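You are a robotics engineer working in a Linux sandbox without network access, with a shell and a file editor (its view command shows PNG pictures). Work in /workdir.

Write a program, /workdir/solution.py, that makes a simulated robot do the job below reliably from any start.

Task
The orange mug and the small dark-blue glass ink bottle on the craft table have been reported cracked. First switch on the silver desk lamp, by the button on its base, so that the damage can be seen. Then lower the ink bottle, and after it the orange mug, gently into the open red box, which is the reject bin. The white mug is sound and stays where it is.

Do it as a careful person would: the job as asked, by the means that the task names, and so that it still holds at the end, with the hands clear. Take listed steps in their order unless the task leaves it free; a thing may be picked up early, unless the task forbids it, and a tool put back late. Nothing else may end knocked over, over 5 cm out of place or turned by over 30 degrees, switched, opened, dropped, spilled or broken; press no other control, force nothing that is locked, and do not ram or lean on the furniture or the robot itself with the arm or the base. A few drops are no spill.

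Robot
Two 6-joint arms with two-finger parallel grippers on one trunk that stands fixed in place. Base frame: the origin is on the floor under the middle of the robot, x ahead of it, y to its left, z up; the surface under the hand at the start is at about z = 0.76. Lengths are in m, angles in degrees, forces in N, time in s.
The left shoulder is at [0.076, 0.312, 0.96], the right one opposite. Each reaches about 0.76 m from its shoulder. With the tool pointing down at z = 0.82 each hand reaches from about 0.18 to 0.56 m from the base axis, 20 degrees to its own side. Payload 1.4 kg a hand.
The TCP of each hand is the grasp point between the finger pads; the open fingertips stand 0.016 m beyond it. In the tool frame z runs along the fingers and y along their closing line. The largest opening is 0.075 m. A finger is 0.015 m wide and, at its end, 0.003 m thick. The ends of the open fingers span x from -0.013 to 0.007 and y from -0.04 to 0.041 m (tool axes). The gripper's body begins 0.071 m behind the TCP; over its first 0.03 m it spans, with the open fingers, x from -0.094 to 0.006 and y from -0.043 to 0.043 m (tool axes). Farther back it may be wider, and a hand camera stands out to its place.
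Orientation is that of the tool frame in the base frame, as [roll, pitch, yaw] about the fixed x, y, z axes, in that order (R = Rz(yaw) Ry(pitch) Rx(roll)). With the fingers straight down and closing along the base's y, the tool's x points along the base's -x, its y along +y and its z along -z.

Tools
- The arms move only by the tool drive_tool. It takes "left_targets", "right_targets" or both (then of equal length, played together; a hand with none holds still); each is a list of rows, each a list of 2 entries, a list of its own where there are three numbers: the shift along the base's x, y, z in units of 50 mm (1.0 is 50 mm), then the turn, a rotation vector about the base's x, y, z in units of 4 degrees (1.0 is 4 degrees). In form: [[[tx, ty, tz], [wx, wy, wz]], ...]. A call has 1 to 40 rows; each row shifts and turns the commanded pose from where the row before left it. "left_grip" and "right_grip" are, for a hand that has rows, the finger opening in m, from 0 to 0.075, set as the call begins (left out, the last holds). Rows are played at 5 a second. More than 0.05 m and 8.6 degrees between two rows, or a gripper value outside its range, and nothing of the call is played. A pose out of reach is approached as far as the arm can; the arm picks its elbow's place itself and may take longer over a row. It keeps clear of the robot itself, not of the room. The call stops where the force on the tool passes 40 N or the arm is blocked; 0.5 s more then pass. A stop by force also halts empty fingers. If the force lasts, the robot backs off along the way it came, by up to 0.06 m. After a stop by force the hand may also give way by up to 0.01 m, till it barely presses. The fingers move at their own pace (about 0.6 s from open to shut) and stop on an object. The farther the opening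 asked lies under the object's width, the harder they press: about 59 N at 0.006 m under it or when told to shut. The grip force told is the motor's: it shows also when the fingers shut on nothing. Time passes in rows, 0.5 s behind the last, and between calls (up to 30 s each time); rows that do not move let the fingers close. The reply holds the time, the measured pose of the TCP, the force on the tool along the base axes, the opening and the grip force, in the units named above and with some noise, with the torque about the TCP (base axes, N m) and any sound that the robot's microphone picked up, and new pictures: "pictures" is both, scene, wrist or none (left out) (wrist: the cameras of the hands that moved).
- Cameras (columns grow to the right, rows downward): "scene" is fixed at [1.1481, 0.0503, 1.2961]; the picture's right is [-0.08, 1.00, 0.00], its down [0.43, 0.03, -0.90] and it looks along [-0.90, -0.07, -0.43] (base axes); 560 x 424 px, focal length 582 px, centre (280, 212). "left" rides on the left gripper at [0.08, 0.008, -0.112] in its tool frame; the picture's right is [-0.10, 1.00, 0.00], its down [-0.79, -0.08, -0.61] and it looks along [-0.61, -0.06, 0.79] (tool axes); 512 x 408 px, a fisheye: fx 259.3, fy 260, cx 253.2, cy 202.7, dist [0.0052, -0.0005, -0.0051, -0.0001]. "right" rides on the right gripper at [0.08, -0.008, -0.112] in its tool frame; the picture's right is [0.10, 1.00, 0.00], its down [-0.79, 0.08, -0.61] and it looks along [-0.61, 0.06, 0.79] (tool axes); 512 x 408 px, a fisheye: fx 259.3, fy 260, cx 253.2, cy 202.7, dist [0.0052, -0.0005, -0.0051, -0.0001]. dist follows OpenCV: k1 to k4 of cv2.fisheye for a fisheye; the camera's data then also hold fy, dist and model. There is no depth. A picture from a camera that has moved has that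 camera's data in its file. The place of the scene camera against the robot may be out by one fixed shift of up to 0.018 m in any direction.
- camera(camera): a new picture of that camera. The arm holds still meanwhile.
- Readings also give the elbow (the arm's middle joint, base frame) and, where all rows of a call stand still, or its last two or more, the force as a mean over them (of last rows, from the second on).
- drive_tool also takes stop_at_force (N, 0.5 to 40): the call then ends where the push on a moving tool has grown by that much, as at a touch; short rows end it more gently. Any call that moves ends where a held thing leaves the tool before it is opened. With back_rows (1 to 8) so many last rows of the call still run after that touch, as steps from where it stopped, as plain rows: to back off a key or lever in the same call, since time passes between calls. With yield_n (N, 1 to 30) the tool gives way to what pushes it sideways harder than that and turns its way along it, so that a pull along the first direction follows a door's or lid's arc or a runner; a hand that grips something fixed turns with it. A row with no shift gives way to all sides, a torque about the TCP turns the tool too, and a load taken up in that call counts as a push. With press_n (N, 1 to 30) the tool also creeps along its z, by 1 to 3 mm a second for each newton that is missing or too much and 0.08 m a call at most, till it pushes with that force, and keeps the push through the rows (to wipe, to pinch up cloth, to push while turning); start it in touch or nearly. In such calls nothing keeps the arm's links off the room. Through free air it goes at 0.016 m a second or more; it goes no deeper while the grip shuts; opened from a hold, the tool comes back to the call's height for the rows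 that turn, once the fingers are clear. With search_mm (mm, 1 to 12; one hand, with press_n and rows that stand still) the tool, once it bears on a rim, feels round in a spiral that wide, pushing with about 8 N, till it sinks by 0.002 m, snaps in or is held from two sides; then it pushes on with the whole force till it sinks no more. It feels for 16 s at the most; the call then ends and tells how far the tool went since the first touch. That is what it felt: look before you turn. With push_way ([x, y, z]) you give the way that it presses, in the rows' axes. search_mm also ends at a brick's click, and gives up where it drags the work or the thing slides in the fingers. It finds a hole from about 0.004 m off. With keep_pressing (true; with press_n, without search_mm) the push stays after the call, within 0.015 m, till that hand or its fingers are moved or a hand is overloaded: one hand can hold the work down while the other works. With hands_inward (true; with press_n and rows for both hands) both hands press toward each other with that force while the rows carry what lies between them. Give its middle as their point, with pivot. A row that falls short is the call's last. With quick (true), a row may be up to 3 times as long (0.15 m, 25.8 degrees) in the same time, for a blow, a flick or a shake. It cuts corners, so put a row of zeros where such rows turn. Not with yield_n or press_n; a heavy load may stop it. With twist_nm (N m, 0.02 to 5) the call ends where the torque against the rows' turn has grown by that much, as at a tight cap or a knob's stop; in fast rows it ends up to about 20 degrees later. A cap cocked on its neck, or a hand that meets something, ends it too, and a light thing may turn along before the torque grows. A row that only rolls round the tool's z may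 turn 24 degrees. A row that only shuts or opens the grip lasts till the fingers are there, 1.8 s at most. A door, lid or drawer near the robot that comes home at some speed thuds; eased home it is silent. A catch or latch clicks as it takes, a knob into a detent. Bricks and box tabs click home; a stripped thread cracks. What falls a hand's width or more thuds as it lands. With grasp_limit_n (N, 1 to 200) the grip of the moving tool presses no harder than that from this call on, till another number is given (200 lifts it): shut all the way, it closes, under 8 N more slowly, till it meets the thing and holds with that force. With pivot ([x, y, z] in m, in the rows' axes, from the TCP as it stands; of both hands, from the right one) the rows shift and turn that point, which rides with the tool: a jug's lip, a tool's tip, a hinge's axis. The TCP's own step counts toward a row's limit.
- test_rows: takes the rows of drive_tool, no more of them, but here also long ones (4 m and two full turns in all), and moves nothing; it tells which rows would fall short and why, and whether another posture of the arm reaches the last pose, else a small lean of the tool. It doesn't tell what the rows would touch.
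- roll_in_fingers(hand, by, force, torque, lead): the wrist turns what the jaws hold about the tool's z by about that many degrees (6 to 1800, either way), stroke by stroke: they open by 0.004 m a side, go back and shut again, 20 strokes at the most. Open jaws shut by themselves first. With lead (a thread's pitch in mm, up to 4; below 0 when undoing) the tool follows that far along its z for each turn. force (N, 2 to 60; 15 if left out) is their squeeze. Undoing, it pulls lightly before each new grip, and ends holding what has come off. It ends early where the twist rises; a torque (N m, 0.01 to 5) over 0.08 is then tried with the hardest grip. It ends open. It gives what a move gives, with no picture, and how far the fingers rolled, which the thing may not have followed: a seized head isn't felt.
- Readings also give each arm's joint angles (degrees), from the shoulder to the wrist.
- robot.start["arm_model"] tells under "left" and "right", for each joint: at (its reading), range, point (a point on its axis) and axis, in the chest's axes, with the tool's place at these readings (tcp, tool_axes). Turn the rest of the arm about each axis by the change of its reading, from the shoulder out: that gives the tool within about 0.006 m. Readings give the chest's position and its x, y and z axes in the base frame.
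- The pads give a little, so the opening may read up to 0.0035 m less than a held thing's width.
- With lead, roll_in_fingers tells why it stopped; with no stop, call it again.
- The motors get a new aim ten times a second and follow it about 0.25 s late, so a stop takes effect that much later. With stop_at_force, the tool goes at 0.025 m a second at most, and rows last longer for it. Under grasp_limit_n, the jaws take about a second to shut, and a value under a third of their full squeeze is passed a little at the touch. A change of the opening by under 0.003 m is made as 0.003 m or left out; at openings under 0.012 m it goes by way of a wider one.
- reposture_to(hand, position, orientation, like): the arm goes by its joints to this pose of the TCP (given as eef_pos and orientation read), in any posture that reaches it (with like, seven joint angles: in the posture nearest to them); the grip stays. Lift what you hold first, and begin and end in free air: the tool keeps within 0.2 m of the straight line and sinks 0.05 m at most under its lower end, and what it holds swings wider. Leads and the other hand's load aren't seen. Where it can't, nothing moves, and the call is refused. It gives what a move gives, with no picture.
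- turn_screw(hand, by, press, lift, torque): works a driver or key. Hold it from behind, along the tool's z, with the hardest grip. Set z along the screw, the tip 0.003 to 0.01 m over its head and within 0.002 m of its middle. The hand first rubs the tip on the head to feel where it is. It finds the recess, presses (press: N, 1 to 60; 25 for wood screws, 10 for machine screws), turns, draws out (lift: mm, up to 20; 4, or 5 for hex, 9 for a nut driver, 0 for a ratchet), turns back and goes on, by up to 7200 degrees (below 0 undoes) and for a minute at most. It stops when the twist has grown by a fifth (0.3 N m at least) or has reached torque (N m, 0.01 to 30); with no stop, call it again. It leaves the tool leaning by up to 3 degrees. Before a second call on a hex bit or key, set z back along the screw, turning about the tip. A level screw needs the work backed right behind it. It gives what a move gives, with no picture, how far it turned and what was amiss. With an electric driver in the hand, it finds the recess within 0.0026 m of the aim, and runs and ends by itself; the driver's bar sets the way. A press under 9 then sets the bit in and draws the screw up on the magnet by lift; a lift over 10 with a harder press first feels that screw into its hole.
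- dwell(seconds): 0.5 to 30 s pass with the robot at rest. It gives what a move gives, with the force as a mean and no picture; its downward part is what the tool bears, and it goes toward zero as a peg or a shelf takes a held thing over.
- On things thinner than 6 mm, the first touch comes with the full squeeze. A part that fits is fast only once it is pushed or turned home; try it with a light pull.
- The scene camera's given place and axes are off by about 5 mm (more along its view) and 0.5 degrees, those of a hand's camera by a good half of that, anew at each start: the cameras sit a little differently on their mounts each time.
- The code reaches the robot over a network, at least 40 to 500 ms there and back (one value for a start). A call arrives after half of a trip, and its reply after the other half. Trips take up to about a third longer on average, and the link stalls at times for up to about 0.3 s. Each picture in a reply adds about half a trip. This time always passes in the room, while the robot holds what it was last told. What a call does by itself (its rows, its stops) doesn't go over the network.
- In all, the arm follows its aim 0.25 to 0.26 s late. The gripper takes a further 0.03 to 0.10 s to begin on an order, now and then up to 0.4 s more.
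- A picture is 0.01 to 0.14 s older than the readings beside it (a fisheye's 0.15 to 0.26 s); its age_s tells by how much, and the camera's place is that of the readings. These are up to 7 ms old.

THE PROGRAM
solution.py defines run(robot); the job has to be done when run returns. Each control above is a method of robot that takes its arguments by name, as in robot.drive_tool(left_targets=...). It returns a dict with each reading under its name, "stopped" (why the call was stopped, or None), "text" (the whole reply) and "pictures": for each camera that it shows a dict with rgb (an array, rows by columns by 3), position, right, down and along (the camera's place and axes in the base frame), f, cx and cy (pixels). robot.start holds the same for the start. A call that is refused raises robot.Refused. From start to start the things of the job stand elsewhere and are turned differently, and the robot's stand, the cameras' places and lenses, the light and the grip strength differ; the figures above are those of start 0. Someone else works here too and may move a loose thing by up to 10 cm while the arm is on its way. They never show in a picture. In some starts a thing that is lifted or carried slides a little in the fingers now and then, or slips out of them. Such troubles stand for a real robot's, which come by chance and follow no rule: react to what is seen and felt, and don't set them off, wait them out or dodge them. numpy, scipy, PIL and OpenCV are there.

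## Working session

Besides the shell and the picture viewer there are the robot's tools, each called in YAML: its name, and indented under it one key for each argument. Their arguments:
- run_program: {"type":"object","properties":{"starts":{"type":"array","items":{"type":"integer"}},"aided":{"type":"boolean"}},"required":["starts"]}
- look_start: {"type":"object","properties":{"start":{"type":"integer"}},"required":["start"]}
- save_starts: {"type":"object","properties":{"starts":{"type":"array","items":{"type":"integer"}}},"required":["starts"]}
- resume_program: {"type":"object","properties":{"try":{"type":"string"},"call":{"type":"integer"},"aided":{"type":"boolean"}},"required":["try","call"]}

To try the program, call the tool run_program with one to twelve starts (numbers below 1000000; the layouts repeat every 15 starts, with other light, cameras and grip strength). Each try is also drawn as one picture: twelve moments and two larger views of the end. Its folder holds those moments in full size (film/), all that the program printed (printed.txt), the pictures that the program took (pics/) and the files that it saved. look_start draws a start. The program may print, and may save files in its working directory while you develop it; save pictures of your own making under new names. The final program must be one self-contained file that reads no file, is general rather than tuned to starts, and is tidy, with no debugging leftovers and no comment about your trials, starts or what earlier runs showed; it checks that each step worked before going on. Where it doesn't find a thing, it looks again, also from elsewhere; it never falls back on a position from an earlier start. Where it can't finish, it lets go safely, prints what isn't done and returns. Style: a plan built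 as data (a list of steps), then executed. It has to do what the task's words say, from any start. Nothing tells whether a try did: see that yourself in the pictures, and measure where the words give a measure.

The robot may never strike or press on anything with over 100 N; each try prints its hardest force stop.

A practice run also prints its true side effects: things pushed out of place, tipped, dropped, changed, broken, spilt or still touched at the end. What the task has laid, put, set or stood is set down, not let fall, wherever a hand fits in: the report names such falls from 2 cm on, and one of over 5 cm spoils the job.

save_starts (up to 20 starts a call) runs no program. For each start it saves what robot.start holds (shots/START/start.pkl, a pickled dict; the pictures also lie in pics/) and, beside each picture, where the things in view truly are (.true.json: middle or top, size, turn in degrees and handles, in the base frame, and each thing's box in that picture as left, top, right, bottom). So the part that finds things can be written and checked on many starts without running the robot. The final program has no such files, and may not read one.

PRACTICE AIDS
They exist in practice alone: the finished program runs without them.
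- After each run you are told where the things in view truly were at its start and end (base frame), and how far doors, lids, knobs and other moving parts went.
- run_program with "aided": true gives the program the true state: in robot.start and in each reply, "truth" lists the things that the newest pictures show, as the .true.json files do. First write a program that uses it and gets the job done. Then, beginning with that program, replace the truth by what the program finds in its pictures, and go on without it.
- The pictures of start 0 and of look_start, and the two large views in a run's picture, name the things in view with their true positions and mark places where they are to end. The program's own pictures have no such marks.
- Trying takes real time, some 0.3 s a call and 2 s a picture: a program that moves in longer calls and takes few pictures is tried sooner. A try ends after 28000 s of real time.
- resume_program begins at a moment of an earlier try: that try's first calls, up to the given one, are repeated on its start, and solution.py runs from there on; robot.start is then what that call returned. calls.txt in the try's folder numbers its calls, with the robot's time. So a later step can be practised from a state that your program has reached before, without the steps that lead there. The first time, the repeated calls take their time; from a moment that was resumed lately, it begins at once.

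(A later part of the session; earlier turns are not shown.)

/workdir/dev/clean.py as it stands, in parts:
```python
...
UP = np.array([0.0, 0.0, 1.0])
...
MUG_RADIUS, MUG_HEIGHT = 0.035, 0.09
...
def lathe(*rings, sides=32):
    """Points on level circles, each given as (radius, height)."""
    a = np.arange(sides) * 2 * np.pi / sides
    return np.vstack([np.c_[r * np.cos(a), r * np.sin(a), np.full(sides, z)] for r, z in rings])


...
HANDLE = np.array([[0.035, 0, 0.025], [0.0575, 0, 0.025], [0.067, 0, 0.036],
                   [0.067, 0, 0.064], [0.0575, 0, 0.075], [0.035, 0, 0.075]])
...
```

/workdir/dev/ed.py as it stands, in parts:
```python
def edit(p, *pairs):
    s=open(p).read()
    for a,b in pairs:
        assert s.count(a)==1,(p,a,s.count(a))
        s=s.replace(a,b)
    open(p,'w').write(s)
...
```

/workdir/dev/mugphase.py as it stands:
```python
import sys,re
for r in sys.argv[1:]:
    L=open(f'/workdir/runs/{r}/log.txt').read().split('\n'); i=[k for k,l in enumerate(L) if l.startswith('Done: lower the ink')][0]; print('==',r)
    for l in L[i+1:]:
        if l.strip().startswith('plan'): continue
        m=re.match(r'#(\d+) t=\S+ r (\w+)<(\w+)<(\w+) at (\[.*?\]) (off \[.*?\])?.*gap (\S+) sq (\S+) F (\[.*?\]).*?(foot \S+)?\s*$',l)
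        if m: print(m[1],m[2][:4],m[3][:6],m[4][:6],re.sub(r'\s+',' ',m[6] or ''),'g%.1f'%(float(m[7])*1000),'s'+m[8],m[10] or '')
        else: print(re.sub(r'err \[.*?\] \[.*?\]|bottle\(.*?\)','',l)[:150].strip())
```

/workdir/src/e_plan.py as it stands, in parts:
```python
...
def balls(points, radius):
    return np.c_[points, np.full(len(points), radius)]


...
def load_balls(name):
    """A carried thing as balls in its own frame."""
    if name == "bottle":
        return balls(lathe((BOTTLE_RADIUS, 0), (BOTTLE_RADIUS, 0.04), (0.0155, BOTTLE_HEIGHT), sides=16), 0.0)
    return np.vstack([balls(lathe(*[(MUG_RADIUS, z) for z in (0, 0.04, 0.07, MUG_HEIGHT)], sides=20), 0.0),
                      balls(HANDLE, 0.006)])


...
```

run_program:
  starts: [421,423,424,426,427,429,430,432,433,434,435,437]
  aided: true

```text
start 421: the program ran to its end; ended at 332 s after 195 calls; force stops 0; side effects: none; picture: runs/040_start421/film.png
truly, at the start (base frame, m): desk lamp switch middle [0.403, 0.177, 0.782], slid to -0.0 (shut 0.0, open 0.002); blue ink bottle middle [0.37, 0.01, 0.794], turned -90.0 degrees; open gift box middle [0.432, -0.226, 0.8], turned 176.0 degrees; gift mug middle [0.509, 0.03, 0.805], turned 0.0 degrees; desk lamp middle [0.45, 0.249, 0.988], turned 180.0 degrees; lid middle [0.37, 0.01, 0.823], turned -90.0 degrees; transfer mug middle [0.449, -0.39, 0.805], turned 0.0 degrees; marker pen middle [0.59, -0.09, 0.769], turned -82.0 degrees; roll of washi tape middle [0.6, -0.23, 0.767], turned -90.0 degrees; invitation box middle [0.635, 0.2, 0.766], turned -93.0 degrees; glue stick middle [0.61, 0.03, 0.808], turned -90.0 degrees; roll of washi tape middle [0.6, -0.33, 0.767], turned -90.0 degrees; pencil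 middle [0.635, -0.09, 0.764], turned -95.0 degrees; roll of washi tape middle [0.63, -0.28, 0.767], turned -90.0 degrees
truly, at the end (base frame, m): desk lamp switch middle [0.403, 0.177, 0.782], slid to -0.0 (shut 0.0, open 0.002); blue ink bottle middle [0.393, -0.219, 0.798], turned -131.0 degrees; open gift box middle [0.432, -0.226, 0.8], turned 176.0 degrees; gift mug middle [0.457, -0.207, 0.809], turned -73.0 degrees; lid middle [0.393, -0.219, 0.827], turned -131.0 degrees; desk lamp middle [0.45, 0.249, 0.988], turned 180.0 degrees; transfer mug middle [0.449, -0.39, 0.805], turned 0.0 degrees; invitation box middle [0.65, 0.37, 0.766], turned -91.0 degrees
truly, parts that move: desk lamp switch slides from 0 (shut) to 2 (open) mm: -0 at the start, -0 to 1.1 on the way, -0 at the end
Trouble (lower the orange mug into the red box): something is in the way of the right hand
Trouble (lower the orange mug into the red box): something is in the way of the right hand
Trouble (lower the orange mug into the red box): something is in the way of the right hand
Trouble (lower the orange mug into the red box): something is in the way of the right hand
Trouble (lower the orange mug into the red box): something is in the way of the right hand
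Trouble (lower the orange mug into the red box): something is in the way of the right hand
Trouble (lower the orange mug into the red box): something is in the way of the right hand

start 423: the program ran to its end; ended at 138 s after 88 calls; force stops 0; side effects: none; picture: runs/040_start423/film.png
truly, at the start (base frame, m): desk lamp switch middle [0.403, 0.227, 0.782], slid to -0.0 (shut 0.0, open 0.002); blue ink bottle middle [0.37, 0.06, 0.794], turned -90.0 degrees; open gift box middle [0.354, -0.178, 0.8], turned -7.0 degrees; gift mug middle [0.488, 0.023, 0.805], turned 89.0 degrees; lid middle [0.37, 0.06, 0.823], turned -90.0 degrees; desk lamp middle [0.45, 0.299, 0.988], turned 180.0 degrees; transfer mug middle [0.449, -0.34, 0.805], turned 0.0 degrees; marker pen middle [0.59, -0.04, 0.769], turned -82.0 degrees; roll of washi tape middle [0.6, -0.18, 0.767], turned -90.0 degrees
truly, at the end (base frame, m): desk lamp switch middle [0.403, 0.227, 0.782], slid to -0.0 (shut 0.0, open 0.002); blue ink bottle middle [0.39, -0.197, 0.798], turned -142.0 degrees; open gift box middle [0.354, -0.178, 0.8], turned -7.0 degrees; gift mug middle [0.349, -0.151, 0.809], turned 28.0 degrees; desk lamp middle [0.45, 0.299, 0.988], turned 180.0 degrees; lid middle [0.39, -0.197, 0.827], turned -142.0 degrees; transfer mug middle [0.449, -0.34, 0.805], turned 0.0 degrees; invitation box middle [0.65, 0.42, 0.766], turned -91.0 degrees
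truly, parts that move: desk lamp switch slides from 0 (shut) to 2 (open) mm: -0 at the start, -0 to 1.5 on the way, -0 at the end

start 424: the program ran to its end; ended at 171 s after 92 calls; force stops 0; side effects: none; picture: runs/040_start424/film.png
truly, at the start (base frame, m): desk lamp switch middle [0.453, 0.227, 0.782], slid to -0.0 (shut 0.0, open 0.002); blue ink bottle middle [0.42, 0.06, 0.794], turned -90.0 degrees; open gift box middle [0.455, -0.15, 0.8], turned 43.0 degrees; gift mug middle [0.559, 0.08, 0.805], turned 0.0 degrees; transfer mug middle [0.499, -0.34, 0.805], turned 0.0 degrees; lid middle [0.42, 0.06, 0.823], turned -90.0 degrees; desk lamp middle [0.5, 0.299, 0.988], turned -180.0 degrees; roll of washi tape middle [0.65, -0.28, 0.767], turned -90.0 degrees; roll of washi tape middle [0.65, -0.18, 0.767], turned -90.0 degrees; roll of washi tape middle [0.68, -0.23, 0.767], turned -90.0 degrees; memo pad middle [0.69, -0.4, 0.764], turned -91.0 degrees; marker pen middle [0.64, -0.04, 0.769], turned -82.0 degrees; memo pad middle [0.7, -0.51, 0.764], turned -94.0 degrees; pencil middle [0.685, -0.04, 0.764], turned -95.0 degrees; glue stick middle [0.66, 0.08, 0.808], turned -90.0 degrees
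truly, at the end (base frame, m): desk lamp switch middle [0.453, 0.227, 0.782], slid to -0.0 (shut 0.0, open 0.002); blue ink bottle middle [0.429, -0.167, 0.798], turned -82.0 degrees; open gift box middle [0.455, -0.15, 0.8], turned 43.0 degrees; gift mug middle [0.507, -0.139, 0.809], turned -17.0 degrees; lid middle [0.429, -0.167, 0.827], turned -82.0 degrees; desk lamp middle [0.5, 0.299, 0.988], turned 180.0 degrees; transfer mug middle [0.499, -0.34, 0.805], turned 0.0 degrees
truly, parts that move: desk lamp switch slides from 0 (shut) to 2 (open) mm: -0 at the start, -0 to 1 on the way, -0 at the end

start 426: the program ran to its end; ended at 166 s after 107 calls; force stops 0; side effects: none; picture: runs/040_start426/film.png
truly, at the start (base frame, m): desk lamp switch middle [0.453, 0.127, 0.782], slid to -0.0 (shut 0.0, open 0.002); blue ink bottle middle [0.42, -0.04, 0.794], turned -90.0 degrees; open gift box middle [0.482, -0.229, 0.8], turned 112.0 degrees; gift mug middle [0.559, -0.02, 0.805], turned 0.0 degrees; lid middle [0.42, -0.04, 0.823], turned -90.0 degrees; desk lamp middle [0.5, 0.199, 0.988], turned 180.0 degrees; transfer mug middle [0.499, -0.44, 0.805], turned 0.0 degrees; marker pen middle [0.64, -0.14, 0.769], turned -82.0 degrees
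truly, at the end (base frame, m): desk lamp switch middle [0.453, 0.127, 0.782], slid to -0.0 (shut 0.0, open 0.002); blue ink bottle middle [0.513, -0.211, 0.798], turned -107.0 degrees; open gift box middle [0.482, -0.229, 0.8], turned 112.0 degrees; gift mug middle [0.477, -0.257, 0.809], turned -2.0 degrees; lid middle [0.513, -0.211, 0.827], turned -107.0 degrees; desk lamp middle [0.5, 0.199, 0.988], turned 180.0 degrees; transfer mug middle [0.499, -0.44, 0.805], turned 0.0 degrees
truly, parts that move: desk lamp switch slides from 0 (shut) to 2 (open) mm: -0 at the start, -0 to 0.8 on the way, -0 at the end
Trouble (lower the orange mug into the red box): the mug slipped out of the fingers

start 427: the program ran to its end; ended at 158 s after 89 calls; force stops 0; side effects: none; picture: runs/040_start427/film.png
truly, at the start (base frame, m): desk lamp switch middle [0.503, 0.177, 0.782], slid to -0.0 (shut 0.0, open 0.002); blue ink bottle middle [0.47, 0.01, 0.794], turned -90.0 degrees; open gift box middle [0.466, -0.188, 0.8], turned -125.0 degrees; gift mug middle [0.609, 0.03, 0.805], turned 0.0 degrees; desk lamp middle [0.55, 0.249, 0.988], turned 180.0 degrees; lid middle [0.47, 0.01, 0.823], turned -90.0 degrees
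truly, at the end (base frame, m): desk lamp switch middle [0.503, 0.177, 0.782], slid to -0.0 (shut 0.0, open 0.002); blue ink bottle middle [0.434, -0.213, 0.798], turned -73.0 degrees; open gift box middle [0.466, -0.188, 0.8], turned -125.0 degrees; gift mug middle [0.501, -0.159, 0.809], turned -11.0 degrees; lid middle [0.434, -0.213, 0.827], turned -73.0 degrees; desk lamp middle [0.55, 0.249, 0.988], turned 180.0 degrees; transfer mug middle [0.549, -0.39, 0.805], turned 0.0 degrees
truly, parts that move: desk lamp switch slides from 0 (shut) to 2 (open) mm: -0 at the start, -0 to 0.9 on the way, -0 at the end

start 429: the program ran to its end; ended at 156 s after 87 calls; force stops 0; side effects: none; picture: runs/040_start429/film.png
truly, at the start (base frame, m): desk lamp switch middle [0.403, 0.177, 0.782], slid to -0.0 (shut 0.0, open 0.002); blue ink bottle middle [0.37, 0.01, 0.794], turned -90.0 degrees; open gift box middle [0.423, -0.184, 0.8], turned -21.0 degrees; gift mug middle [0.509, 0.03, 0.805], turned 0.0 degrees; lid middle [0.37, 0.01, 0.823], turned -90.0 degrees; desk lamp middle [0.45, 0.249, 0.988], turned 180.0 degrees; transfer mug middle [0.449, -0.39, 0.805], turned 0.0 degrees; marker pen middle [0.59, -0.09, 0.769], turned -82.0 degrees; roll of washi tape middle [0.6, -0.23, 0.767], turned -90.0 degrees; glue stick middle [0.61, 0.03, 0.808], turned -90.0 degrees; roll of washi tape middle [0.6, -0.33, 0.767], turned -90.0 degrees; pencil middle [0.635, -0.09, 0.764], turned -95.0 degrees; roll of washi tape middle [0.63, -0.28, 0.767], turned -90.0 degrees
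truly, at the end (base frame, m): desk lamp switch middle [0.403, 0.177, 0.782], slid to -0.0 (shut 0.0, open 0.002); blue ink bottle middle [0.455, -0.204, 0.798], turned -156.0 degrees; open gift box middle [0.423, -0.184, 0.8], turned -20.0 degrees; gift mug middle [0.398, -0.201, 0.809], turned -50.0 degrees; desk lamp middle [0.45, 0.249, 0.988], turned 180.0 degrees; lid middle [0.455, -0.204, 0.827], turned -156.0 degrees; transfer mug middle [0.449, -0.39, 0.805], turned 0.0 degrees; invitation box middle [0.65, 0.37, 0.766], turned -91.0 degrees; pulp coaster middle [0.62, 0.55, 0.761], turned -90.0 degrees
truly, parts that move: desk lamp switch slides from 0 (shut) to 2 (open) mm: -0 at the start, -0 to 0.9 on the way, -0 at the end

start 430: the program ran to its end; ended at 144 s after 90 calls; force stops 0; side effects: none; picture: runs/040_start430/film.png
truly, at the start (base frame, m): desk lamp switch middle [0.403, 0.227, 0.782], slid to -0.0 (shut 0.0, open 0.002); blue ink bottle middle [0.37, 0.06, 0.794], turned -90.0 degrees; open gift box middle [0.351, -0.155, 0.8], turned -10.0 degrees; gift mug middle [0.509, 0.08, 0.805], turned 0.0 degrees; desk lamp middle [0.45, 0.299, 0.988], turned 180.0 degrees; lid middle [0.37, 0.06, 0.823], turned -90.0 degrees; transfer mug middle [0.449, -0.34, 0.805], turned 0.0 degrees; glue stick middle [0.61, 0.08, 0.808], turned -90.0 degrees; marker pen middle [0.59, -0.04, 0.769], turned -82.0 degrees; roll of washi tape middle [0.6, -0.18, 0.767], turned -90.0 degrees; invitation box middle [0.635, 0.25, 0.766], turned -93.0 degrees
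truly, at the end (base frame, m): desk lamp switch middle [0.403, 0.227, 0.782], slid to -0.0 (shut 0.0, open 0.002); blue ink bottle middle [0.388, -0.169, 0.798], turned -136.0 degrees; open gift box middle [0.351, -0.155, 0.8], turned -10.0 degrees; gift mug middle [0.367, -0.109, 0.809], turned 0.0 degrees; lid middle [0.388, -0.169, 0.827], turned -136.0 degrees; desk lamp middle [0.45, 0.299, 0.988], turned 180.0 degrees; transfer mug middle [0.449, -0.34, 0.805], turned 0.0 degrees; invitation box middle [0.65, 0.42, 0.766], turned -91.0 degrees
truly, parts that move: desk lamp switch slides from 0 (shut) to 2 (open) mm: -0 at the start, -0 to 0.9 on the way, -0 at the end

start 432: the program ran to its end; ended at 242 s after 143 calls; force stops 0; side effects: none; picture: runs/040_start432/film.png
truly, at the start (base frame, m): desk lamp switch middle [0.453, 0.227, 0.782], slid to -0.0 (shut 0.0, open 0.002); blue ink bottle middle [0.42, 0.06, 0.794], turned -90.0 degrees; open gift box middle [0.439, -0.145, 0.8], turned 55.0 degrees; gift mug middle [0.525, 0.028, 0.805], turned -5.0 degrees; transfer mug middle [0.499, -0.34, 0.805], turned 0.0 degrees; roll of washi tape middle [0.65, -0.28, 0.767], turned -90.0 degrees; roll of washi tape middle [0.65, -0.18, 0.767], turned -90.0 degrees; roll of washi tape middle [0.68, -0.23, 0.767], turned -90.0 degrees; memo pad middle [0.69, -0.4, 0.764], turned -91.0 degrees; desk lamp middle [0.5, 0.299, 0.988], turned -180.0 degrees; lid middle [0.42, 0.06, 0.823], turned -90.0 degrees; marker pen middle [0.64, -0.04, 0.769], turned -82.0 degrees; memo pad middle [0.7, -0.51, 0.764], turned -94.0 degrees; pencil middle [0.685, -0.04, 0.764], turned -95.0 degrees
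truly, at the end (base frame, m): desk lamp switch middle [0.453, 0.227, 0.782], slid to -0.0 (shut 0.0, open 0.002); blue ink bottle middle [0.487, -0.154, 0.789], turned -56.0 degrees; open gift box middle [0.439, -0.141, 0.8], turned 55.0 degrees; gift mug middle [0.458, -0.108, 0.809], turned -5.0 degrees; desk lamp middle [0.5, 0.299, 0.988], turned -180.0 degrees; lid middle [0.511, -0.137, 0.789], turned -56.0 degrees; transfer mug middle [0.499, -0.34, 0.805], turned 0.0 degrees
truly, parts that move: desk lamp switch slides from 0 (shut) to 2 (open) mm: -0 at the start, -0 to 0.9 on the way, -0 at the end
Trouble (lower the ink bottle into the red box): the bottle slipped out of the fingers
Trouble (lower the ink bottle into the red box): there is no room for the hand at the bottle
Trouble (lower the ink bottle into the red box): there is no room for the hand at the bottle

start 433: the program ran to its end; ended at 177 s after 93 calls; force stops 0; side effects: none; picture: runs/040_start433/film.png
truly, at the start (base frame, m): desk lamp switch middle [0.403, 0.177, 0.782], slid to -0.0 (shut 0.0, open 0.002); blue ink bottle middle [0.37, 0.01, 0.794], turned -90.0 degrees; open gift box middle [0.411, -0.164, 0.8], turned -109.0 degrees; gift mug middle [0.484, 0.004, 0.805], turned 8.0 degrees; lid middle [0.37, 0.01, 0.823], turned -90.0 degrees; desk lamp middle [0.45, 0.249, 0.988], turned 180.0 degrees; transfer mug middle [0.449, -0.39, 0.805], turned 0.0 degrees; marker pen middle [0.59, -0.09, 0.769], turned -82.0 degrees; roll of washi tape middle [0.6, -0.23, 0.767], turned -90.0 degrees; glue stick middle [0.61, 0.03, 0.808], turned -90.0 degrees; roll of washi tape middle [0.6, -0.33, 0.767], turned -90.0 degrees; pencil middle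 [0.635, -0.09, 0.764], turned -95.0 degrees; roll of washi tape middle [0.63, -0.28, 0.767], turned -90.0 degrees
truly, at the end (base frame, m): desk lamp switch middle [0.403, 0.177, 0.782], slid to -0.0 (shut 0.0, open 0.002); blue ink bottle middle [0.367, -0.166, 0.798], turned -101.0 degrees; open gift box middle [0.411, -0.164, 0.8], turned -109.0 degrees; gift mug middle [0.446, -0.194, 0.809], turned -74.0 degrees; lid middle [0.367, -0.166, 0.827], turned -101.0 degrees; desk lamp middle [0.45, 0.249, 0.988], turned 180.0 degrees; transfer mug middle [0.449, -0.39, 0.805], turned 0.0 degrees; invitation box middle [0.65, 0.37, 0.766], turned -91.0 degrees
truly, parts that move: desk lamp switch slides from 0 (shut) to 2 (open) mm: -0 at the start, -0 to 1 on the way, -0 at the end

start 434: the program ran to its end; ended at 149 s after 88 calls; force stops 0; side effects: none; picture: runs/040_start434/film.png
truly, at the start (base frame, m): desk lamp switch middle [0.403, 0.127, 0.782], slid to -0.0 (shut 0.0, open 0.002); blue ink bottle middle [0.37, -0.04, 0.794], turned -90.0 degrees; open gift box middle [0.368, -0.194, 0.8], turned 112.0 degrees; gift mug middle [0.509, -0.02, 0.805], turned 0.0 degrees; desk lamp middle [0.45, 0.199, 0.988], turned 180.0 degrees; lid middle [0.37, -0.04, 0.823], turned -90.0 degrees; invitation box middle [0.635, 0.15, 0.766], turned -93.0 degrees; invitation box middle [0.65, 0.32, 0.766], turned -91.0 degrees; transfer mug middle [0.449, -0.44, 0.805], turned 0.0 degrees; marker pen middle [0.59, -0.14, 0.769], turned -82.0 degrees; glue stick middle [0.61, -0.02, 0.808], turned -90.0 degrees; pulp coaster middle [0.62, 0.5, 0.761], turned -90.0 degrees; roll of washi tape middle [0.6, -0.28, 0.767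], turned -90.0 degrees; pencil middle [0.635, -0.14, 0.764], turned -95.0 degrees
truly, at the end (base frame, m): desk lamp switch middle [0.403, 0.127, 0.782], slid to -0.0 (shut 0.0, open 0.002); blue ink bottle middle [0.327, -0.195, 0.798], turned -158.0 degrees; open gift box middle [0.368, -0.194, 0.8], turned 112.0 degrees; gift mug middle [0.409, -0.175, 0.809], turned -42.0 degrees; lid middle [0.327, -0.195, 0.827], turned -158.0 degrees; desk lamp middle [0.45, 0.199, 0.988], turned 180.0 degrees; transfer mug middle [0.449, -0.44, 0.805], turned 0.0 degrees; pulp coaster middle [0.62, 0.5, 0.761], turned -90.0 degrees
truly, parts that move: desk lamp switch slides from 0 (shut) to 2 (open) mm: -0 at the start, -0 to 1.8 on the way, -0 at the end

start 435: the program ran to its end; ended at 165 s after 93 calls; force stops 0; side effects: none; picture: runs/040_start435/film.png
truly, at the start (base frame, m): desk lamp switch middle [0.453, 0.227, 0.782], slid to -0.0 (shut 0.0, open 0.002); blue ink bottle middle [0.42, 0.06, 0.794], turned -90.0 degrees; open gift box middle [0.466, -0.138, 0.8], turned 173.0 degrees; gift mug middle [0.523, 0.052, 0.805], turned -167.0 degrees; transfer mug middle [0.499, -0.34, 0.805], turned 0.0 degrees; lid middle [0.42, 0.06, 0.823], turned -90.0 degrees; roll of washi tape middle [0.65, -0.28, 0.767], turned -90.0 degrees; desk lamp middle [0.5, 0.299, 0.988], turned -180.0 degrees; roll of washi tape middle [0.65, -0.18, 0.767], turned -90.0 degrees; roll of washi tape middle [0.68, -0.23, 0.767], turned -90.0 degrees; memo pad middle [0.69, -0.4, 0.764], turned -91.0 degrees; marker pen middle [0.64, -0.04, 0.769], turned -82.0 degrees; memo pad middle [0.7, -0.51, 0.764], turned -94.0 degrees; pencil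 middle [0.685, -0.04, 0.764], turned -95.0 degrees; glue stick middle [0.66, 0.08, 0.808], turned -90.0 degrees
truly, at the end (base frame, m): desk lamp switch middle [0.453, 0.227, 0.782], slid to -0.0 (shut 0.0, open 0.002); blue ink bottle middle [0.424, -0.15, 0.798], turned -90.0 degrees; open gift box middle [0.466, -0.138, 0.8], turned 173.0 degrees; gift mug middle [0.49, -0.122, 0.809], turned 153.0 degrees; lid middle [0.424, -0.15, 0.827], turned -90.0 degrees; desk lamp middle [0.5, 0.299, 0.988], turned -180.0 degrees; transfer mug middle [0.499, -0.34, 0.805], turned 0.0 degrees
truly, parts that move: desk lamp switch slides from 0 (shut) to 2 (open) mm: -0 at the start, -0 to 0.4 on the way, -0 at the end

start 437: the program ran to its end; ended at 148 s after 90 calls; force stops 0; side effects: none; picture: runs/040_start437/film.png
truly, at the start (base frame, m): desk lamp switch middle [0.353, 0.127, 0.782], slid to -0.0 (shut 0.0, open 0.002); blue ink bottle middle [0.32, -0.04, 0.794], turned -90.0 degrees; open gift box middle [0.314, -0.239, 0.8], turned -53.0 degrees; gift mug middle [0.459, -0.02, 0.805], turned 0.0 degrees; lid middle [0.32, -0.04, 0.823], turned -90.0 degrees; marker pen middle [0.54, -0.14, 0.769], turned -82.0 degrees; transfer mug middle [0.399, -0.44, 0.805], turned 0.0 degrees; desk lamp middle [0.4, 0.199, 0.988], turned 180.0 degrees; glue stick middle [0.56, -0.02, 0.808], turned -90.0 degrees; roll of washi tape middle [0.55, -0.28, 0.767], turned -90.0 degrees; pencil middle [0.585, -0.14, 0.764], turned -95.0 degrees; roll of washi tape middle [0.58, -0.33, 0.767], turned -90.0 degrees; roll of washi tape middle [0.55, -0.38, 0.767], turned -90.0 degrees; pulp coaster middle [0.57, 0.5, 0.761],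 turned -90.0 degrees
truly, at the end (base frame, m): desk lamp switch middle [0.353, 0.127, 0.782], slid to -0.0 (shut 0.0, open 0.002); blue ink bottle middle [0.293, -0.275, 0.798], turned -69.0 degrees; open gift box middle [0.314, -0.239, 0.8], turned -53.0 degrees; gift mug middle [0.348, -0.218, 0.809], turned -28.0 degrees; lid middle [0.293, -0.275, 0.827], turned -69.0 degrees; desk lamp middle [0.4, 0.199, 0.988], turned 180.0 degrees; transfer mug middle [0.399, -0.44, 0.805], turned 0.0 degrees; pulp coaster middle [0.57, 0.5, 0.761], turned -90.0 degrees; invitation box middle [0.6, 0.32, 0.766], turned -91.0 degrees; marker pen middle [0.54, -0.14, 0.769], turned -82.0 degrees; roll of washi tape middle [0.55, -0.28, 0.767], turned -90.0 degrees; glue stick middle [0.56, -0.02, 0.808], turned -90.0 degrees
truly, parts that move: desk lamp switch slides from 0 (shut) to 2 (open) mm: -0 at the start, -0 to 1.1 on the way, -0 at the end
```

```bash
cd /workdir; python3 dev/mugphase.py 040_start421 | cut -c1-170 | head -90; grep -n "plan" runs/040_start421/log.txt | sed -n '14,40p' | cut -c1-110
```

```text
== 040_start421
58 move travel home_i off [-0.5 2.2 -0.8] g75.0 s0.1 
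#59   LOOK r  box(7,-5,-0) mug(7,-5,0) 0.2s
60 move feel_t settle off [-0.9 -1.1 -6.6] g75.0 s0.0 
61 move feel_t settle off [-1.3 -0.7 -4. ] g75.0 s0.0 
62 move feel_t settle off [-0. 0.1 -0. ] g75.0 s0.1 
#63   LOOK r  mug(7,-4,0) 0.2s
64 move feel_t descen off [0.6 0.3 1.5] g75.0 s0.0 
65 move feel_t descen off [1. 0.7 3. ] g75.0 s0.0 
66 move feel_t descen off [0.4 0. 1.3] g75.0 s0.0 
67 move feel_t descen off [-1.2 -0.8 0.4] g75.0 s0.0 
#68   LOOK r  mug(7,-5,0) 0.2s
69 grip _g take  g70.6 s37.4 
70 move rise pick_u off [ -8. -6.8 -17. ] g70.6 s37.4 foot 0.5
71 move rise pick_u off [-5.5 -3.5 -6. ] g70.6 s37.1 foot 10.6
72 move rise pick_u off [-0.6 -0.4 -1.4] g70.6 s37.5 foot 35.0
73 move rise pick_u off [ 0.1 -1.3 -1.5] g70.6 s37.3 foot 54.6
74 move rise lift off [-1.4 -0.4 -1.9] g70.6 s37.1 foot 108.1
#75   LOOK r  HELD mug [ 3. -7.  3.] tilt 5/5.0 in tool [41. -0. 50.] 0.1s
76 move travel home_i off [-2.6 -0.7 1.7] g70.6 s37.4 foot 125.6
#77   LOOK r  box(7,-5,-1) HELD mug [ 5. -5.  3.] tilt 0/1.0 in tool [42. -1. 49.] 0.2s
78 move feel_t settle off [ 1.3 -1. 3. ] g70.6 s37.4 foot 101.8
#79   LOOK r  box(7,-5,-1) HELD mug [ 5. -5.  2.] tilt 0/2.0 in tool [41. -1. 49.] 0.2s
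80 move feel_t descen off [1.3 1.6 2.9] g70.6 s37.1 foot 78.1
81 move feel_t descen off [20. 3. 27.] g70.4 s36.5 foot 73.2
Trouble (lower the orange mug into the red box): something is in the way of the right hand
82 move rise lift off [-23.9 -5.1 -30.4] g70.4 s36.7 foot 81.7
83 move rise lift off [2. 0. 3.9] g70.4 s35.9 foot 116.1
#84   LOOK r  box(7,-5,-1) HELD mug [-2. -7. 11.] tilt 1/13.0 in tool [46. -1. 33.] 0.3s
85 move travel home_i off [3.1 0.9 4.4] g70.4 s36.2 foot 127.9
#86   LOOK r  box(7,-5,-1) HELD mug [ 2. -6.  8.] tilt 1/12.0 in tool [46. -1. 38.] 0.3s
87 move feel_t settle off [0.5 0.7 1.8] g70.4 s35.9 foot 100.5
#88   LOOK r  box(7,-5,-1) HELD mug [ 2. -6.  8.] tilt 1/12.0 in tool [46. -1. 38.] 0.4s
89 move feel_t descen off [3. 0.2 6.7] g70.4 s36.3 foot 80.9
90 move feel_t descen off [21.1 5. 29.6] g70.2 s34.9 foot 74.2
Trouble (lower the orange mug into the red box): something is in the way of the right hand
91 move rise lift off [-20.8 -5.2 -28.7] g70.2 s34.9 foot 84.7
92 move rise lift off [-1.2 -1.1 -0.2] g70.2 s34.6 foot 113.5
#93   LOOK r  box(7,-5,-1) HELD mug [ 4. -6. 10.] tilt 1/16.0 in tool [46. -2. 35.] 0.3s
94 move travel home_i off [-1.5 1.2 -0.7] g70.1 s35.3 foot 123.0
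#95   LOOK r  box(7,-5,-1) HELD mug [ 2. -6. 11.] tilt 1/16.0 in tool [47. -1. 35.] 0.3s
96 move feel_t settle off [-0.9 -2.1 -1.9] g70.1 s34.8 foot 96.5
#97   LOOK r  box(7,-5,-1) HELD mug [ 4. -7. 10.] tilt 2/17.0 in tool [46. -2. 35.] 0.4s
98 move feel_t descen off [ 7. 2. 10.] g69.4 s35.7 foot 80.7
99 move feel_t descen off [23. 4.5 31.5] g69.1 s34.7 foot 74.3
Trouble (lower the orange mug into the red box): something is in the way of the right hand
100 move rise lift off [-20.7 -5.2 -28.6] g69.1 s33.8 foot 85.1
101 move rise lift off [-5.9 -0.9 -4.4] g69.1 s34.7 foot 109.0
#102   LOOK r  box(7,-5,-1) HELD mug [ 5. -7. 11.] tilt 2/19.0 in tool [47. -3. 33.] 0.3s
103 move travel home_i off [-4.1 -1.5 -3.3] g69.1 s34.8 foot 119.9
#104   LOOK r  box(7,-5,-1) HELD mug [ 3. -7. 11.] tilt 2/19.0 in tool [48. -3. 32.] 0.3s
105 move feel_t settle off [-2.1 -0.9 -1.5] g69.1 s34.2 foot 97.0
#106   LOOK r  box(7,-5,-1) HELD mug [ 3. -6.  8.] tilt 1/14.0 in tool [49. -3. 34.] 0.5s
107 move feel_t descen off [ 7.1 1.4 10.1] g69.1 s34.6 foot 79.7
108 move feel_t descen off [22. 4.7 30.6] g69.1 s34.0 foot 72.6
Trouble (lower the orange mug into the red box): something is in the way of the right hand
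109 move rise lift off [-22.6 -4.3 -30.4] g69.1 s34.4 foot 83.5
110 move rise lift off [-4.5 -0.5 -3.4] g69.1 s33.8 foot 109.9
111 move travel let_go off [-4.7 1.1 -5.3] g69.1 s33.9 foot 102.2
112 move let_go recove off [-3. -0.9 -3.7] g69.1 s34.0 foot 16.0
113 move set_do let_go off [2.7 2.3 8.4] g69.1 s33.7 foot 8.8
114 push set_do let_go  g69.1 s34.0 foot 7.5
115 push set_do let_go  g69.1 s34.3 foot 7.5
TRUE before release box [ 432. -226.  760.] tilt 0.0 mug [467.  17. 760.] tilt 28.0 bottle [ 401. -219.  764.] tilt 0.0
117 grip _g releas  g75.0 s0.1 
TRUE after box [ 432. -226.  760.] tilt 0.0 mug [468.  15. 760.] tilt 29.0 bottle [ 401. -219.  764.] tilt 0.0
119 move rise set_do off [-2.3 -2.7 -0.3] g75.0 s0.0 
120 move travel look_f off [-1.8 -1.3 1.2] g75.0 s0.1 
#121   LOOK r   box(7,-4,-0) TRULYMOVED mug [ 31. 219.] 11deg 0.4s
122 move travel look_f off [-1. 1.5 1.4] g75.0 s0.1 
#123   LOOK r   box(12,-2,-0) mug(15,1,1) 0.6s
124 move travel look_f off [-0.2 1.4 3.7] g75.0 s0.0 
#125   LOOK r  box(13,-1,-0) mug(13,-0,0) 0.3s
126 move travel home_i off [-2.3 -0.6 -0.6] g75.0 s0.0 
#127   LOOK r   box(13,-1,-0) mug(13,-0,0) 0.5s
128 move feel_t settle off [-1. 0.2 2. ] g75.0 s0.1 
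#129   LOOK r  box(12,-1,-1) mug(13,-1,0) 0.3s
130 move feel_t descen off [-0.7 -1. 1.1] g75.0 s0.0 
131 move feel_t descen off [-0.6 0.1 1.4] g75.0 s0.0 
132 move feel_t descen off [1.3 1.8 1.2] g75.0 s0.1 
133 move feel_t descen off [-1.2 0.2 0.8] g75.0 s0.1 
#134   LOOK r  box(12,-1,-1) mug(13,-1,0) 0.1s
135 grip _g take  g69.9 s35.7 
136 move rise pick_u off [ -8.4 -7.2 -14.2] g69.9 s36.3 foot 3.8
137 move rise pick_u off [0.8 0.1 0.1] g69.9 s36.0 foot 17.9
138 move rise pick_u off [ 0.5 0.3 -0.3] g69.9 s36.3 foot 37.6
139 move rise pick_u off [ 0.8 0.1 -1. ] g69.9 s36.3 foot 56.8
140 move rise lift off [ 0.9 0.4 -0.6] g69.9 s36.5 foot 109.5
#141   LOOK r  box(12,-1,-0) HELD mug [11. -2.  2.] tilt 3/3.0 in tool [17. -1. 65.] 0.2s
142 move travel home_i off [-0.9 -1.9 -0.5] g69.9 s36.9 foot 123.2
73:      plan [ 0.507 -0.002  0.835] heading 34 lean 20 room 18 0.1s
74:      plan [0.491 0.022 0.826] heading 34 lean 20 room 11 0.1s
77:      plan [0.489 0.021 0.822] heading 34 lean 48 room 19 0.1s
82:      plan [0.489 0.021 0.822] heading 34 lean 48 room 19 0.1s
95:      plan [ 0.402 -0.223  0.828] heading 6 lean 48 room 5 0.4s
98:      plan [ 0.403 -0.223  0.828] heading 5 lean 48 room 5 0.6s
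101:      plan [ 0.402 -0.223  0.828] heading 5 lean 49 room 5 0.5s
108:      plan [ 0.417 -0.221  0.82 ] heading 5 lean 49 room 5 0.4s
111:      plan [ 0.412 -0.221  0.824] heading 15 lean 50 room 5 0.5s
114:      plan [ 0.412 -0.221  0.824] heading 15 lean 50 room 5 0.5s
121:      plan [ 0.413 -0.22   0.822] heading 15 lean 50 room 5 0.4s
124:      plan [ 0.414 -0.22   0.822] heading 15 lean 50 room 5 0.5s
127:      plan [ 0.413 -0.221  0.822] heading 15 lean 51 room 5 0.5s
134:      plan [ 0.415 -0.22   0.821] heading 15 lean 51 room 5 0.4s
137:      plan [ 0.416 -0.221  0.821] heading 15 lean 52 room 5 0.4s
140:      plan [ 0.415 -0.222  0.824] heading 15 lean 52 room 5 0.4s
159:      plan [0.446 0.    0.826] heading 20 lean 20 room 23 0.1s
160:      plan [ 0.465 -0.024  0.835] heading 40 lean 20 room 18 0.1s
161:      plan [0.446 0.    0.826] heading 20 lean 20 room 23 0.1s
164:      plan [ 0.445 -0.     0.826] heading 20 lean 20 room 24 0.1s
165:      plan [ 0.464 -0.025  0.835] heading 40 lean 20 room 18 0.1s
166:      plan [ 0.445 -0.     0.826] heading 20 lean 20 room 24 0.1s
169:      plan [ 0.445 -0.001  0.826] heading 20 lean 20 room 24 0.1s
172:      plan [ 0.445 -0.001  0.826] heading 20 lean 20 room 24 0.1s
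185:      plan [ 0.411 -0.22   0.831] heading 16 lean 20 room 6 0.4s
188:      plan [ 0.412 -0.219  0.83 ] heading 16 lean 20 room 6 0.4s
191:      plan [ 0.412 -0.219  0.83 ] heading 16 lean 19 room 6 0.4s
```

```bash
cd /workdir && sed -n '55,100p' runs/040_start421/log.txt | sed 's/ F \[.*sag \[[^]]*\]//; s/  */ /g' | cut -c1-190; grep -n "LOOK" runs/040_start421/log.txt | tail -14 | sed 's/err \[[^]]*\] \[[^]]*\]//' | cut -c1-150; tail -22 runs/040_start421/log.txt | sed 's/ F \[.*sag \[[^]]*\]//; s/  */ /g' | cut -c1-170
```

```text
#43 t=68.7 r move<feel_to<settle at [ 0.4 -0.221 0.89 ] off [ 1.3 -0.5 1.1] 0.6deg gap 0.0514 sq 17.4 foot 99.9 
#44 LOOK r err [ 1.9 0.2 -0.1] [ 4. -3. 5.] HELD bottle [ 6. -4. 4.] tilt 1/2.0 in tool [ 3. -0. 30.] box(8,-5,-0) mug(7,-4,0) 0.2s
 plan [ 0.399 -0.221 0.794] heading -4 lean 18 room 16 0.4s
#45 t=71.3 r move<feel_to<descend at [ 0.4 -0.223 0.863] off [ 0.5 -1.6 0.1] 0.8deg gap 0.0514 sq 17.7 foot 73.4 
#46 t=73.1 r move<feel_to<descend at [ 0.398 -0.221 0.837] off [-1.1 0. -0.2] 0.3deg gap 0.0514 sq 17.7 foot 47.5 
#47 t=74.9 r move<feel_to<descend at [ 0.399 -0.22 0.811] off [ 0.4 1. -0.4] 0.3deg gap 0.0514 sq 17.4 foot 21.5 
#48 LOOK r err [ 1.8 0.2 -0.4] [ 5. -5. 4.] box(8,-5,0) mug(7,-4,0) 0.3s
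#49 t=77.5 r move<set_down<lower_into_box at [ 0.401 -0.222 0.796] off [0.6 0.2 2.3] 0.1deg gap 0.0514 sq 17.7 foot 6.3 
#50 t=79.2 r push<set_down<lower_into_box at [ 0.401 -0.222 0.796] gap 0.0514 sq 17.8 foot 5.9 
#51 t=80.8 r push<set_down<lower_into_box at [ 0.401 -0.222 0.796] gap 0.0514 sq 17.7 foot 6.3 
 TRUE before release box [ 432. -226. 760.] tilt 0.0 mug [490. 30. 760.] tilt 0.0 bottle [ 401. -218. 764.] tilt 1.0
#53 t=83.0 r grip<_g<release at [ 0.4 -0.223 0.795] gap 0.0634 sq 0.0 
 TRUE after box [ 432. -226. 760.] tilt 0.0 mug [490. 30. 760.] tilt 0.0 bottle [ 402. -218. 764.] tilt 0.0
#55 t=86.7 r move<rise<set_down at [ 0.398 -0.223 0.908] off [-1.5 -0.1 -2. ] 0.4deg gap 0.0634 sq 0.0 
#56 t=88.8 r move<travel<look_from at [ 0.391 -0.241 0.981] off [-0.1 -0.9 0.6] 0.3deg gap 0.075 sq 0.0 
#57 LOOK r err [ 1.8 0. -0.3] [ 4. -3. 6.] bottle(8,-4,-0) box(7,-5,-0) mug(7,-4,-0) 0.3s
Done: lower the ink bottle into the red box
 plan [0.491 0.022 0.826] heading 34 lean 20 room 11 0.1s
 plan [ 0.507 -0.002 0.835] heading 34 lean 20 room 18 0.1s
 plan [0.491 0.022 0.826] heading 34 lean 20 room 11 0.1s
#58 t=92.5 r move<travel<home_in at [ 0.416 -0.027 0.915] off [-0.5 2.2 -0.8] 0.5deg gap 0.075 sq 0.1 
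#59 LOOK r err [ 1.3 0.3 -0.1] [ 3. -7. -0.] box(7,-5,-0) mug(7,-5,0) 0.2s
 plan [0.489 0.021 0.822] heading 34 lean 48 room 19 0.1s
#60 t=97.3 r move<feel_to<settle at [ 0.451 -0.006 0.861] off [-0.9 -1.1 -6.6] 1.2deg gap 0.075 sq 0.0 
#61 t=98.7 r move<feel_to<settle at [ 0.451 -0.006 0.863] off [-1.3 -0.7 -4. ] 0.5deg gap 0.075 sq 0.0 
#62 t=100.1 r move<feel_to<settle at [ 0.452 -0.005 0.867] off [-0. 0.1 -0. ] 0.1deg gap 0.075 sq 0.1 
#63 LOOK r err [ 1.2 0.1 -0.1] [ 1. -8. -1.] mug(7,-4,0) 0.2s
 plan [0.489 0.021 0.822] heading 34 lean 48 room 19 0.1s
#64 t=102.2 r move<feel_to<descend at [0.461 0.001 0.857] off [0.6 0.3 1.5] 0.5deg gap 0.075 sq 0.0 
#65 t=103.8 r move<feel_to<descend at [0.471 0.008 0.847] off [1. 0.7 3. ] 0.6deg gap 0.075 sq 0.0 
#66 t=105.4 r move<feel_to<descend at [0.48 0.014 0.835] off [0.4 0. 1.3] 0.4deg gap 0.075 sq 0.0 
#67 t=107.0 r move<feel_to<descend at [0.488 0.02 0.823] off [-1.2 -0.8 0.4] 0.3deg gap 0.075 sq 0.0 
#68 LOOK r err [ 1.1 0.1 -0.2] [ 1. -7. -0.] mug(7,-5,0) 0.2s
#69 t=109.4 r grip<_g<take at [0.488 0.021 0.825] gap 0.0706 sq 37.4 
#70 t=111.2 r move<rise<pick_up at [0.48 0.014 0.828] off [ -8. -6.8 -17. ] 3.3deg gap 0.0706 sq 37.4 foot 0.5 
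#71 t=112.8 r move<rise<pick_up at [0.474 0.01 0.839] off [-5.5 -3.5 -6. ] 1.3deg gap 0.0706 sq 37.1 foot 10.6 
#72 t=114.6 r move<rise<pick_up at [0.474 0.01 0.863] off [-0.6 -0.4 -1.4] 0.3deg gap 0.0706 sq 37.5 foot 35.0 
#73 t=116.5 r move<rise<pick_up at [0.474 0.009 0.883] off [ 0.1 -1.3 -1.5] 0.4deg gap 0.0706 sq 37.3 foot 54.6 
#74 t=118.9 r move<rise<lift at [0.472 0.008 0.937] off [-1.4 -0.4 -1.9] 0.1deg gap 0.0706 sq 37.1 foot 108.1 
#75 LOOK r err [ 1.1 0.1 -0.2] [ 1. -7. -0.] HELD mug [ 3. -7. 3.] tilt 5/5.0 in tool [41. -0. 50.] 0.1s
 plan [ 0.402 -0.223 0.828] heading 6 lean 48 room 5 0.4s
#76 t=123.8 r move<travel<home_in at [ 0.37 -0.23 0.95] off [-2.6 -0.7 1.7] 0.4deg gap 0.0706 sq 37.4 foot 125.6 
#77 LOOK r err [1.7 0.3 0.5] [ 0. -3. 4.] box(7,-5,-1) HELD mug [ 5. -5. 3.] tilt 0/1.0 in tool [42. -1. 49.] 0.2s
 plan [ 0.403 -0.223 0.828] heading 5 lean 48 room 5 0.6s
#78 t=126.9 r move<feel_to<settle at [ 0.404 -0.224 0.926] off [ 1.3 -1. 3. ] 0.4deg gap 0.0706 sq 37.4 foot 101.8 
#79 LOOK r err [1.8 0.2 0.6] [ 0. -4. 3.] box(7,-5,-1) HELD mug [ 5. -5. 2.] tilt 0/2.0 in tool [41. -1. 49.] 0.2s
197:#150   LOOK r  box(12,-1,-0) HELD mug [10. -4.  1.] tilt 1/21.0 in tool [27. -2. 68.] 0.3s
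200:#152   LOOK r  box(12,-1,-0) HELD mug [ 8. -4.  3.] tilt 1/19.0 in tool [27. -2. 66.] 0.3s
204:#155   LOOK r  box(12,-1,-0) HELD mug [10. -2.  2.] tilt 0/18.0 in tool [26. -3. 68.] 0.4s
211:#160   LOOK r  box(12,-1,-0) HELD mug [ 9. -4.  5.] tilt 1/24.0 in tool [29. -4. 64.] TRULYMOVED bottle [-6. -1.] -1deg 0.3s
214:#162   LOOK r  box(13,-1,-0) HELD mug [ 9. -3.  4.] tilt 1/22.0 in tool [30. -4. 63.] 0.3s
217:#164   LOOK r  bottle(21,1,-0) box(11,-3,-0) HELD mug [10. -5.  4.] tilt 1/22.0 in tool [29. -4. 64.] 0.5s
223:#168   LOOK r  bottle(12,-3,0) box(11,-3,0) HELD mug [11. -4.  4.] tilt 4/21.0 in tool [30. -4. 62.] 0.4s
226:#170   LOOK r  box(11,-3,0) HELD mug [11. -8.  6.] tilt 2/26.0 in tool [30. -4. 62.] 0.2s
230:#173   LOOK r  bottle(5,11,-0)LIES[ 399. -207.  110.] box(11,-3,0) HELD mug [11. -9.  8.] tilt 1/25.0 in tool [30. -4. 60.] 0.6s
234:#176   LOOK r  box(11,-3,0) HELD mug [11. -8.  5.] tilt 1/25.0 in tool [30. -4. 62.] 0.3s
237:#179   LOOK r  bottle(11,-4,-0) box(11,-3,-0) HELD mug [ 6. -1.  8.] tilt 3/26.0 in tool [30. -4. 61.] 0.6s
240:#181   LOOK r  bottle(11,-4,0) box(11,-3,-0) HELD mug [ 8. -0.  7.] tilt 2/25.0 in tool [30. -4. 61.] 0.4s
245:#185   LOOK r  bottle(11,-5,0) box(11,-3,-0) 0.5s
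254:#194   LOOK r  bottle(12,-3,0) box(11,-3,-0) mug(28,9,-70)LIES[ 480. -179. -143.] TRULYMOVED mug [-11.  19.] -3deg 0.6s
#178 t=303.2 r move<travel<home_in at [ 0.442 -0.219 0.952] off [-4.3 1.1 -0.7] 2.7deg gap 0.069 sq 35.2 foot 122.0 
#179 LOOK r err [ 2.3 0. -0.6] [ 8. -4. 5.] bottle(11,-4,-0) box(11,-3,-0) HELD mug [ 6. -1. 8.] tilt 3/26.0 in tool [30. -4. 61.] 0.6s
 plan [ 0.476 -0.215 0.831] heading -44 lean 22 room 8 0.5s
#180 t=306.7 r move<feel_to<settle at [ 0.472 -0.213 0.925] off [-3.3 2. -0.9] 2.0deg gap 0.069 sq 36.0 foot 97.1 
#181 LOOK r err [ 2.1 -0. -0.6] [ 8. -4. 4.] bottle(11,-4,0) box(11,-3,-0) HELD mug [ 8. -0. 7.] tilt 2/25.0 in tool [30. -4. 61.] 0.4s
 plan [ 0.475 -0.215 0.832] heading -44 lean 22 room 8 0.5s
#182 t=309.6 r move<feel_to<descend at [ 0.471 -0.212 0.897] off [-3.1 1.5 -2.4] 1.3deg gap 0.069 sq 35.4 foot 68.2 
#183 t=311.4 r move<feel_to<descend at [ 0.472 -0.213 0.873] off [-3. 1.2 -1.2] 1.4deg gap 0.069 sq 35.8 foot 44.7 
#184 t=313.2 r move<feel_to<descend at [ 0.474 -0.215 0.849] off [-2. 0.1 -0.4] 1.1deg gap 0.069 sq 35.6 foot 21.1 
#185 LOOK r err [ 2.2 0. -0.6] [ 9. -4. 3.] bottle(11,-5,0) box(11,-3,-0) 0.5s
#186 t=316.1 r move<set_down<lower_into_box at [ 0.473 -0.215 0.837] off [-1.4 -0.3 5. ] 0.5deg gap 0.069 sq 35.1 foot 8.8 
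#187 t=317.8 r push<set_down<lower_into_box at [ 0.471 -0.216 0.837] gap 0.069 sq 35.7 foot 7.9 
#188 t=319.6 r push<set_down<lower_into_box at [ 0.469 -0.217 0.837] gap 0.069 sq 35.8 foot 7.9 
 TRUE before release box [ 432. -226. 760.] tilt 0.0 mug [ 458. -209. 764.] tilt 25.0 bottle [ 394. -218. 764.] tilt 0.0
#190 t=321.7 r grip<_g<release at [ 0.468 -0.216 0.838] gap 0.075 sq 0.1 
 TRUE after box [ 432. -226. 760.] tilt 0.0 mug [ 450. -195. 765.] tilt 7.0 bottle [ 393. -218. 764.] tilt 0.0
#192 t=324.7 r move<rise<set_down at [ 0.459 -0.223 0.914] off [-2.4 -0.2 4.4] 1.4deg gap 0.075 sq 0.1 
#193 t=328.4 r move<travel<look_from at [ 0.393 -0.237 0.986] off [-1.3 0.6 5.7] 0.6deg gap 0.075 sq 0.1 
#194 LOOK r err [ 2.3 -0.1 -0.5] [ 7. -4. 6.] bottle(12,-3,0) box(11,-3,-0) mug(28,9,-70)LIES[ 480. -179. -143.] TRULYMOVED mug [-11. 19.] -3deg 0.6s
Done: lower the orange mug into the red box
#195 t=331.8 r move<travel<clear_hands at [ 0.231 -0.187 1.056] off [1.3 3.2 5.8] 1.2deg gap 0.075 sq 0.1 
Done: take the right hand clear
```

```bash
cd /workdir && python3 - <<'E'
import sys; sys.path.insert(0,'dev')
from ed import edit
edit('src/e_plan.py',
('''    return np.vstack([balls(lathe(*[(MUG_RADIUS, z) for z in (0, 0.04, 0.07, MUG_HEIGHT)], sides=20), 0.0),
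                      balls(HANDLE, 0.006)])
''','''    return np.vstack([balls(lathe(*[(MUG_RADIUS, z) for z in (0, 0.04, 0.07, MUG_HEIGHT)], sides=20), 0.0),
                      balls([UP * 0.03], 0.03), balls(HANDLE, 0.006)])
'''))
E
for r in runs/040_*; do echo -n "$(basename $r) "; grep -h -o "HELD mug.*\]" $r/log.txt | tr -s ' ' | sed 's/HELD mug \[[^]]*\] tilt//; s/in tool//; s/\.0 / /; s/\.//g' | head -8 | tr '\n' ';'; grep "TRUE after" $r/log.txt | tail -1| grep -o "mug.*bottle" | grep -o "tilt [0-9]*"; done; python3 dev/mugphase.py 040_start426 | cut -c1-150 | sed -n '8,34p'
```

```text
040_start421  5/5  [41 -0 50]; 0/1  [42 -1 49]; 0/2  [41 -1 49]; 1/13  [46 -1 33]; 1/12  [46 -1 38]; 1/12  [46 -1 38]; 1/16  [46 -2 35]; 1/16  [47 -1 35];tilt 7
040_start423  3/3  [17 1 63]; 1/1  [18 0 62]; 2/1  [18 1 62];tilt 0
040_start424  5/5  [31 -0 56]; 1/1  [31 -0 56]; 1/1  [32 -1 56];tilt 0
040_start426  4/4  [17 -1 64]; 1/1  [18 -1 63]; 0/0  [18 -1 63];tilt 0
040_start427  6/6  [30 1 60]; 1/1  [31 1 58]; 1/4  [34 0 59];tilt 0
040_start429  2/3  [16 -1 65]; 0/1  [16 -1 64]; 1/0  [16 -1 64];tilt 0
040_start430  6/6  [37 0 51]; 5/4  [37 0 50]; 1/3  [37 0 50]; 1/2  [37 0 50];tilt 0
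040_start432  4/5  [25 -1 61]; 1/0  [26 -1 60]; 0/1  [26 -1 60];tilt 0
040_start433  2/3  [16 -0 63]; 1/2  [17 -1 62]; 1/1  [17 -1 62];tilt 0
040_start434  3/4  [18 -1 65]; 1/1  [19 -1 64]; 0/0  [19 -1 64];tilt 0
040_start435  5/4  [34 0 55]; 1/5  [32 0 56]; 1/5  [32 0 55];tilt 0
040_start437  3/3  [17 0 63]; 1/1  [18 -0 62]; 1/1  [18 -0 62];tilt 0
60 move feel_t descen off [-0.9 0.6 0.3] g74.9 s0.0 
61 move feel_t descen off [ 1.4 -0.6 1.8] g74.9 s0.1 
#62   LOOK r  mug(7,-7,0) 0.1s
63 grip _g take  g69.7 s34.6 
64 move rise pick_u off [ -7.6 -4.8 -16.7] g69.7 s34.7 foot 1.3
65 move rise pick_u off [ -6.5 -4. -10.1] g69.7 s34.4 foot 6.6
67 repo drive _d  g0.0 s27.7 
67 move rise pick_u off [ 7.4 4.8 15.1] g0.0 s27.7 
Trouble (lower the orange mug into the red box): the mug slipped out of the fingers
68 move rise look_f off [ 0.8 0. -3.7] g0.0 s27.5 
69 move travel look_f off [-1.1 1.4 0.1] g74.9 s0.1 
#70   LOOK r   box(5,-8,1) mug(4,-6,-4) TRULYMOVED mug [-27. -20.] 4deg 0.5s
71 move travel look_f off [-0.3 -0.4 1.5] g74.9 s0.1 
#72   LOOK r   box(5,-8,1) mug(5,-6,0) 0.7s
73 move travel home_i off [ 1.8 0.4 -2.1] g74.9 s0.0 
74 move travel home_i off [-1.6 -0.3 -2.6] g74.9 s0.1 
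#75   LOOK r   box(5,-8,1) mug(5,-6,0) 0.6s
76 move feel_t settle off [ 1.9 -1.5 2.7] g74.9 s0.1 
#77   LOOK r   box(5,-8,1) mug(5,-7,0) 0.7s
78 move feel_t descen off [0.5 1.1 1.9] g74.9 s0.1 
79 move feel_t descen off [-1. -1.2 1. ] g74.9 s0.1 
80 move feel_t descen off [-0.9 -0.8 0.4] g74.9 s0.0 
81 move feel_t descen off [ 0.9 0.4 -0.1] g74.9 s0.2 
#82   LOOK r  box(5,-8,1) mug(5,-6,0) 0.4s
83 grip _g take  g70.7 s34.9 
84 move rise pick_u off [-4.8 -2.9 -9. ] g70.7 s34.3 foot 9.7
85 move rise pick_u off [-2.2 -1.4 -9. ] g70.7 s34.6 foot 29.1
```

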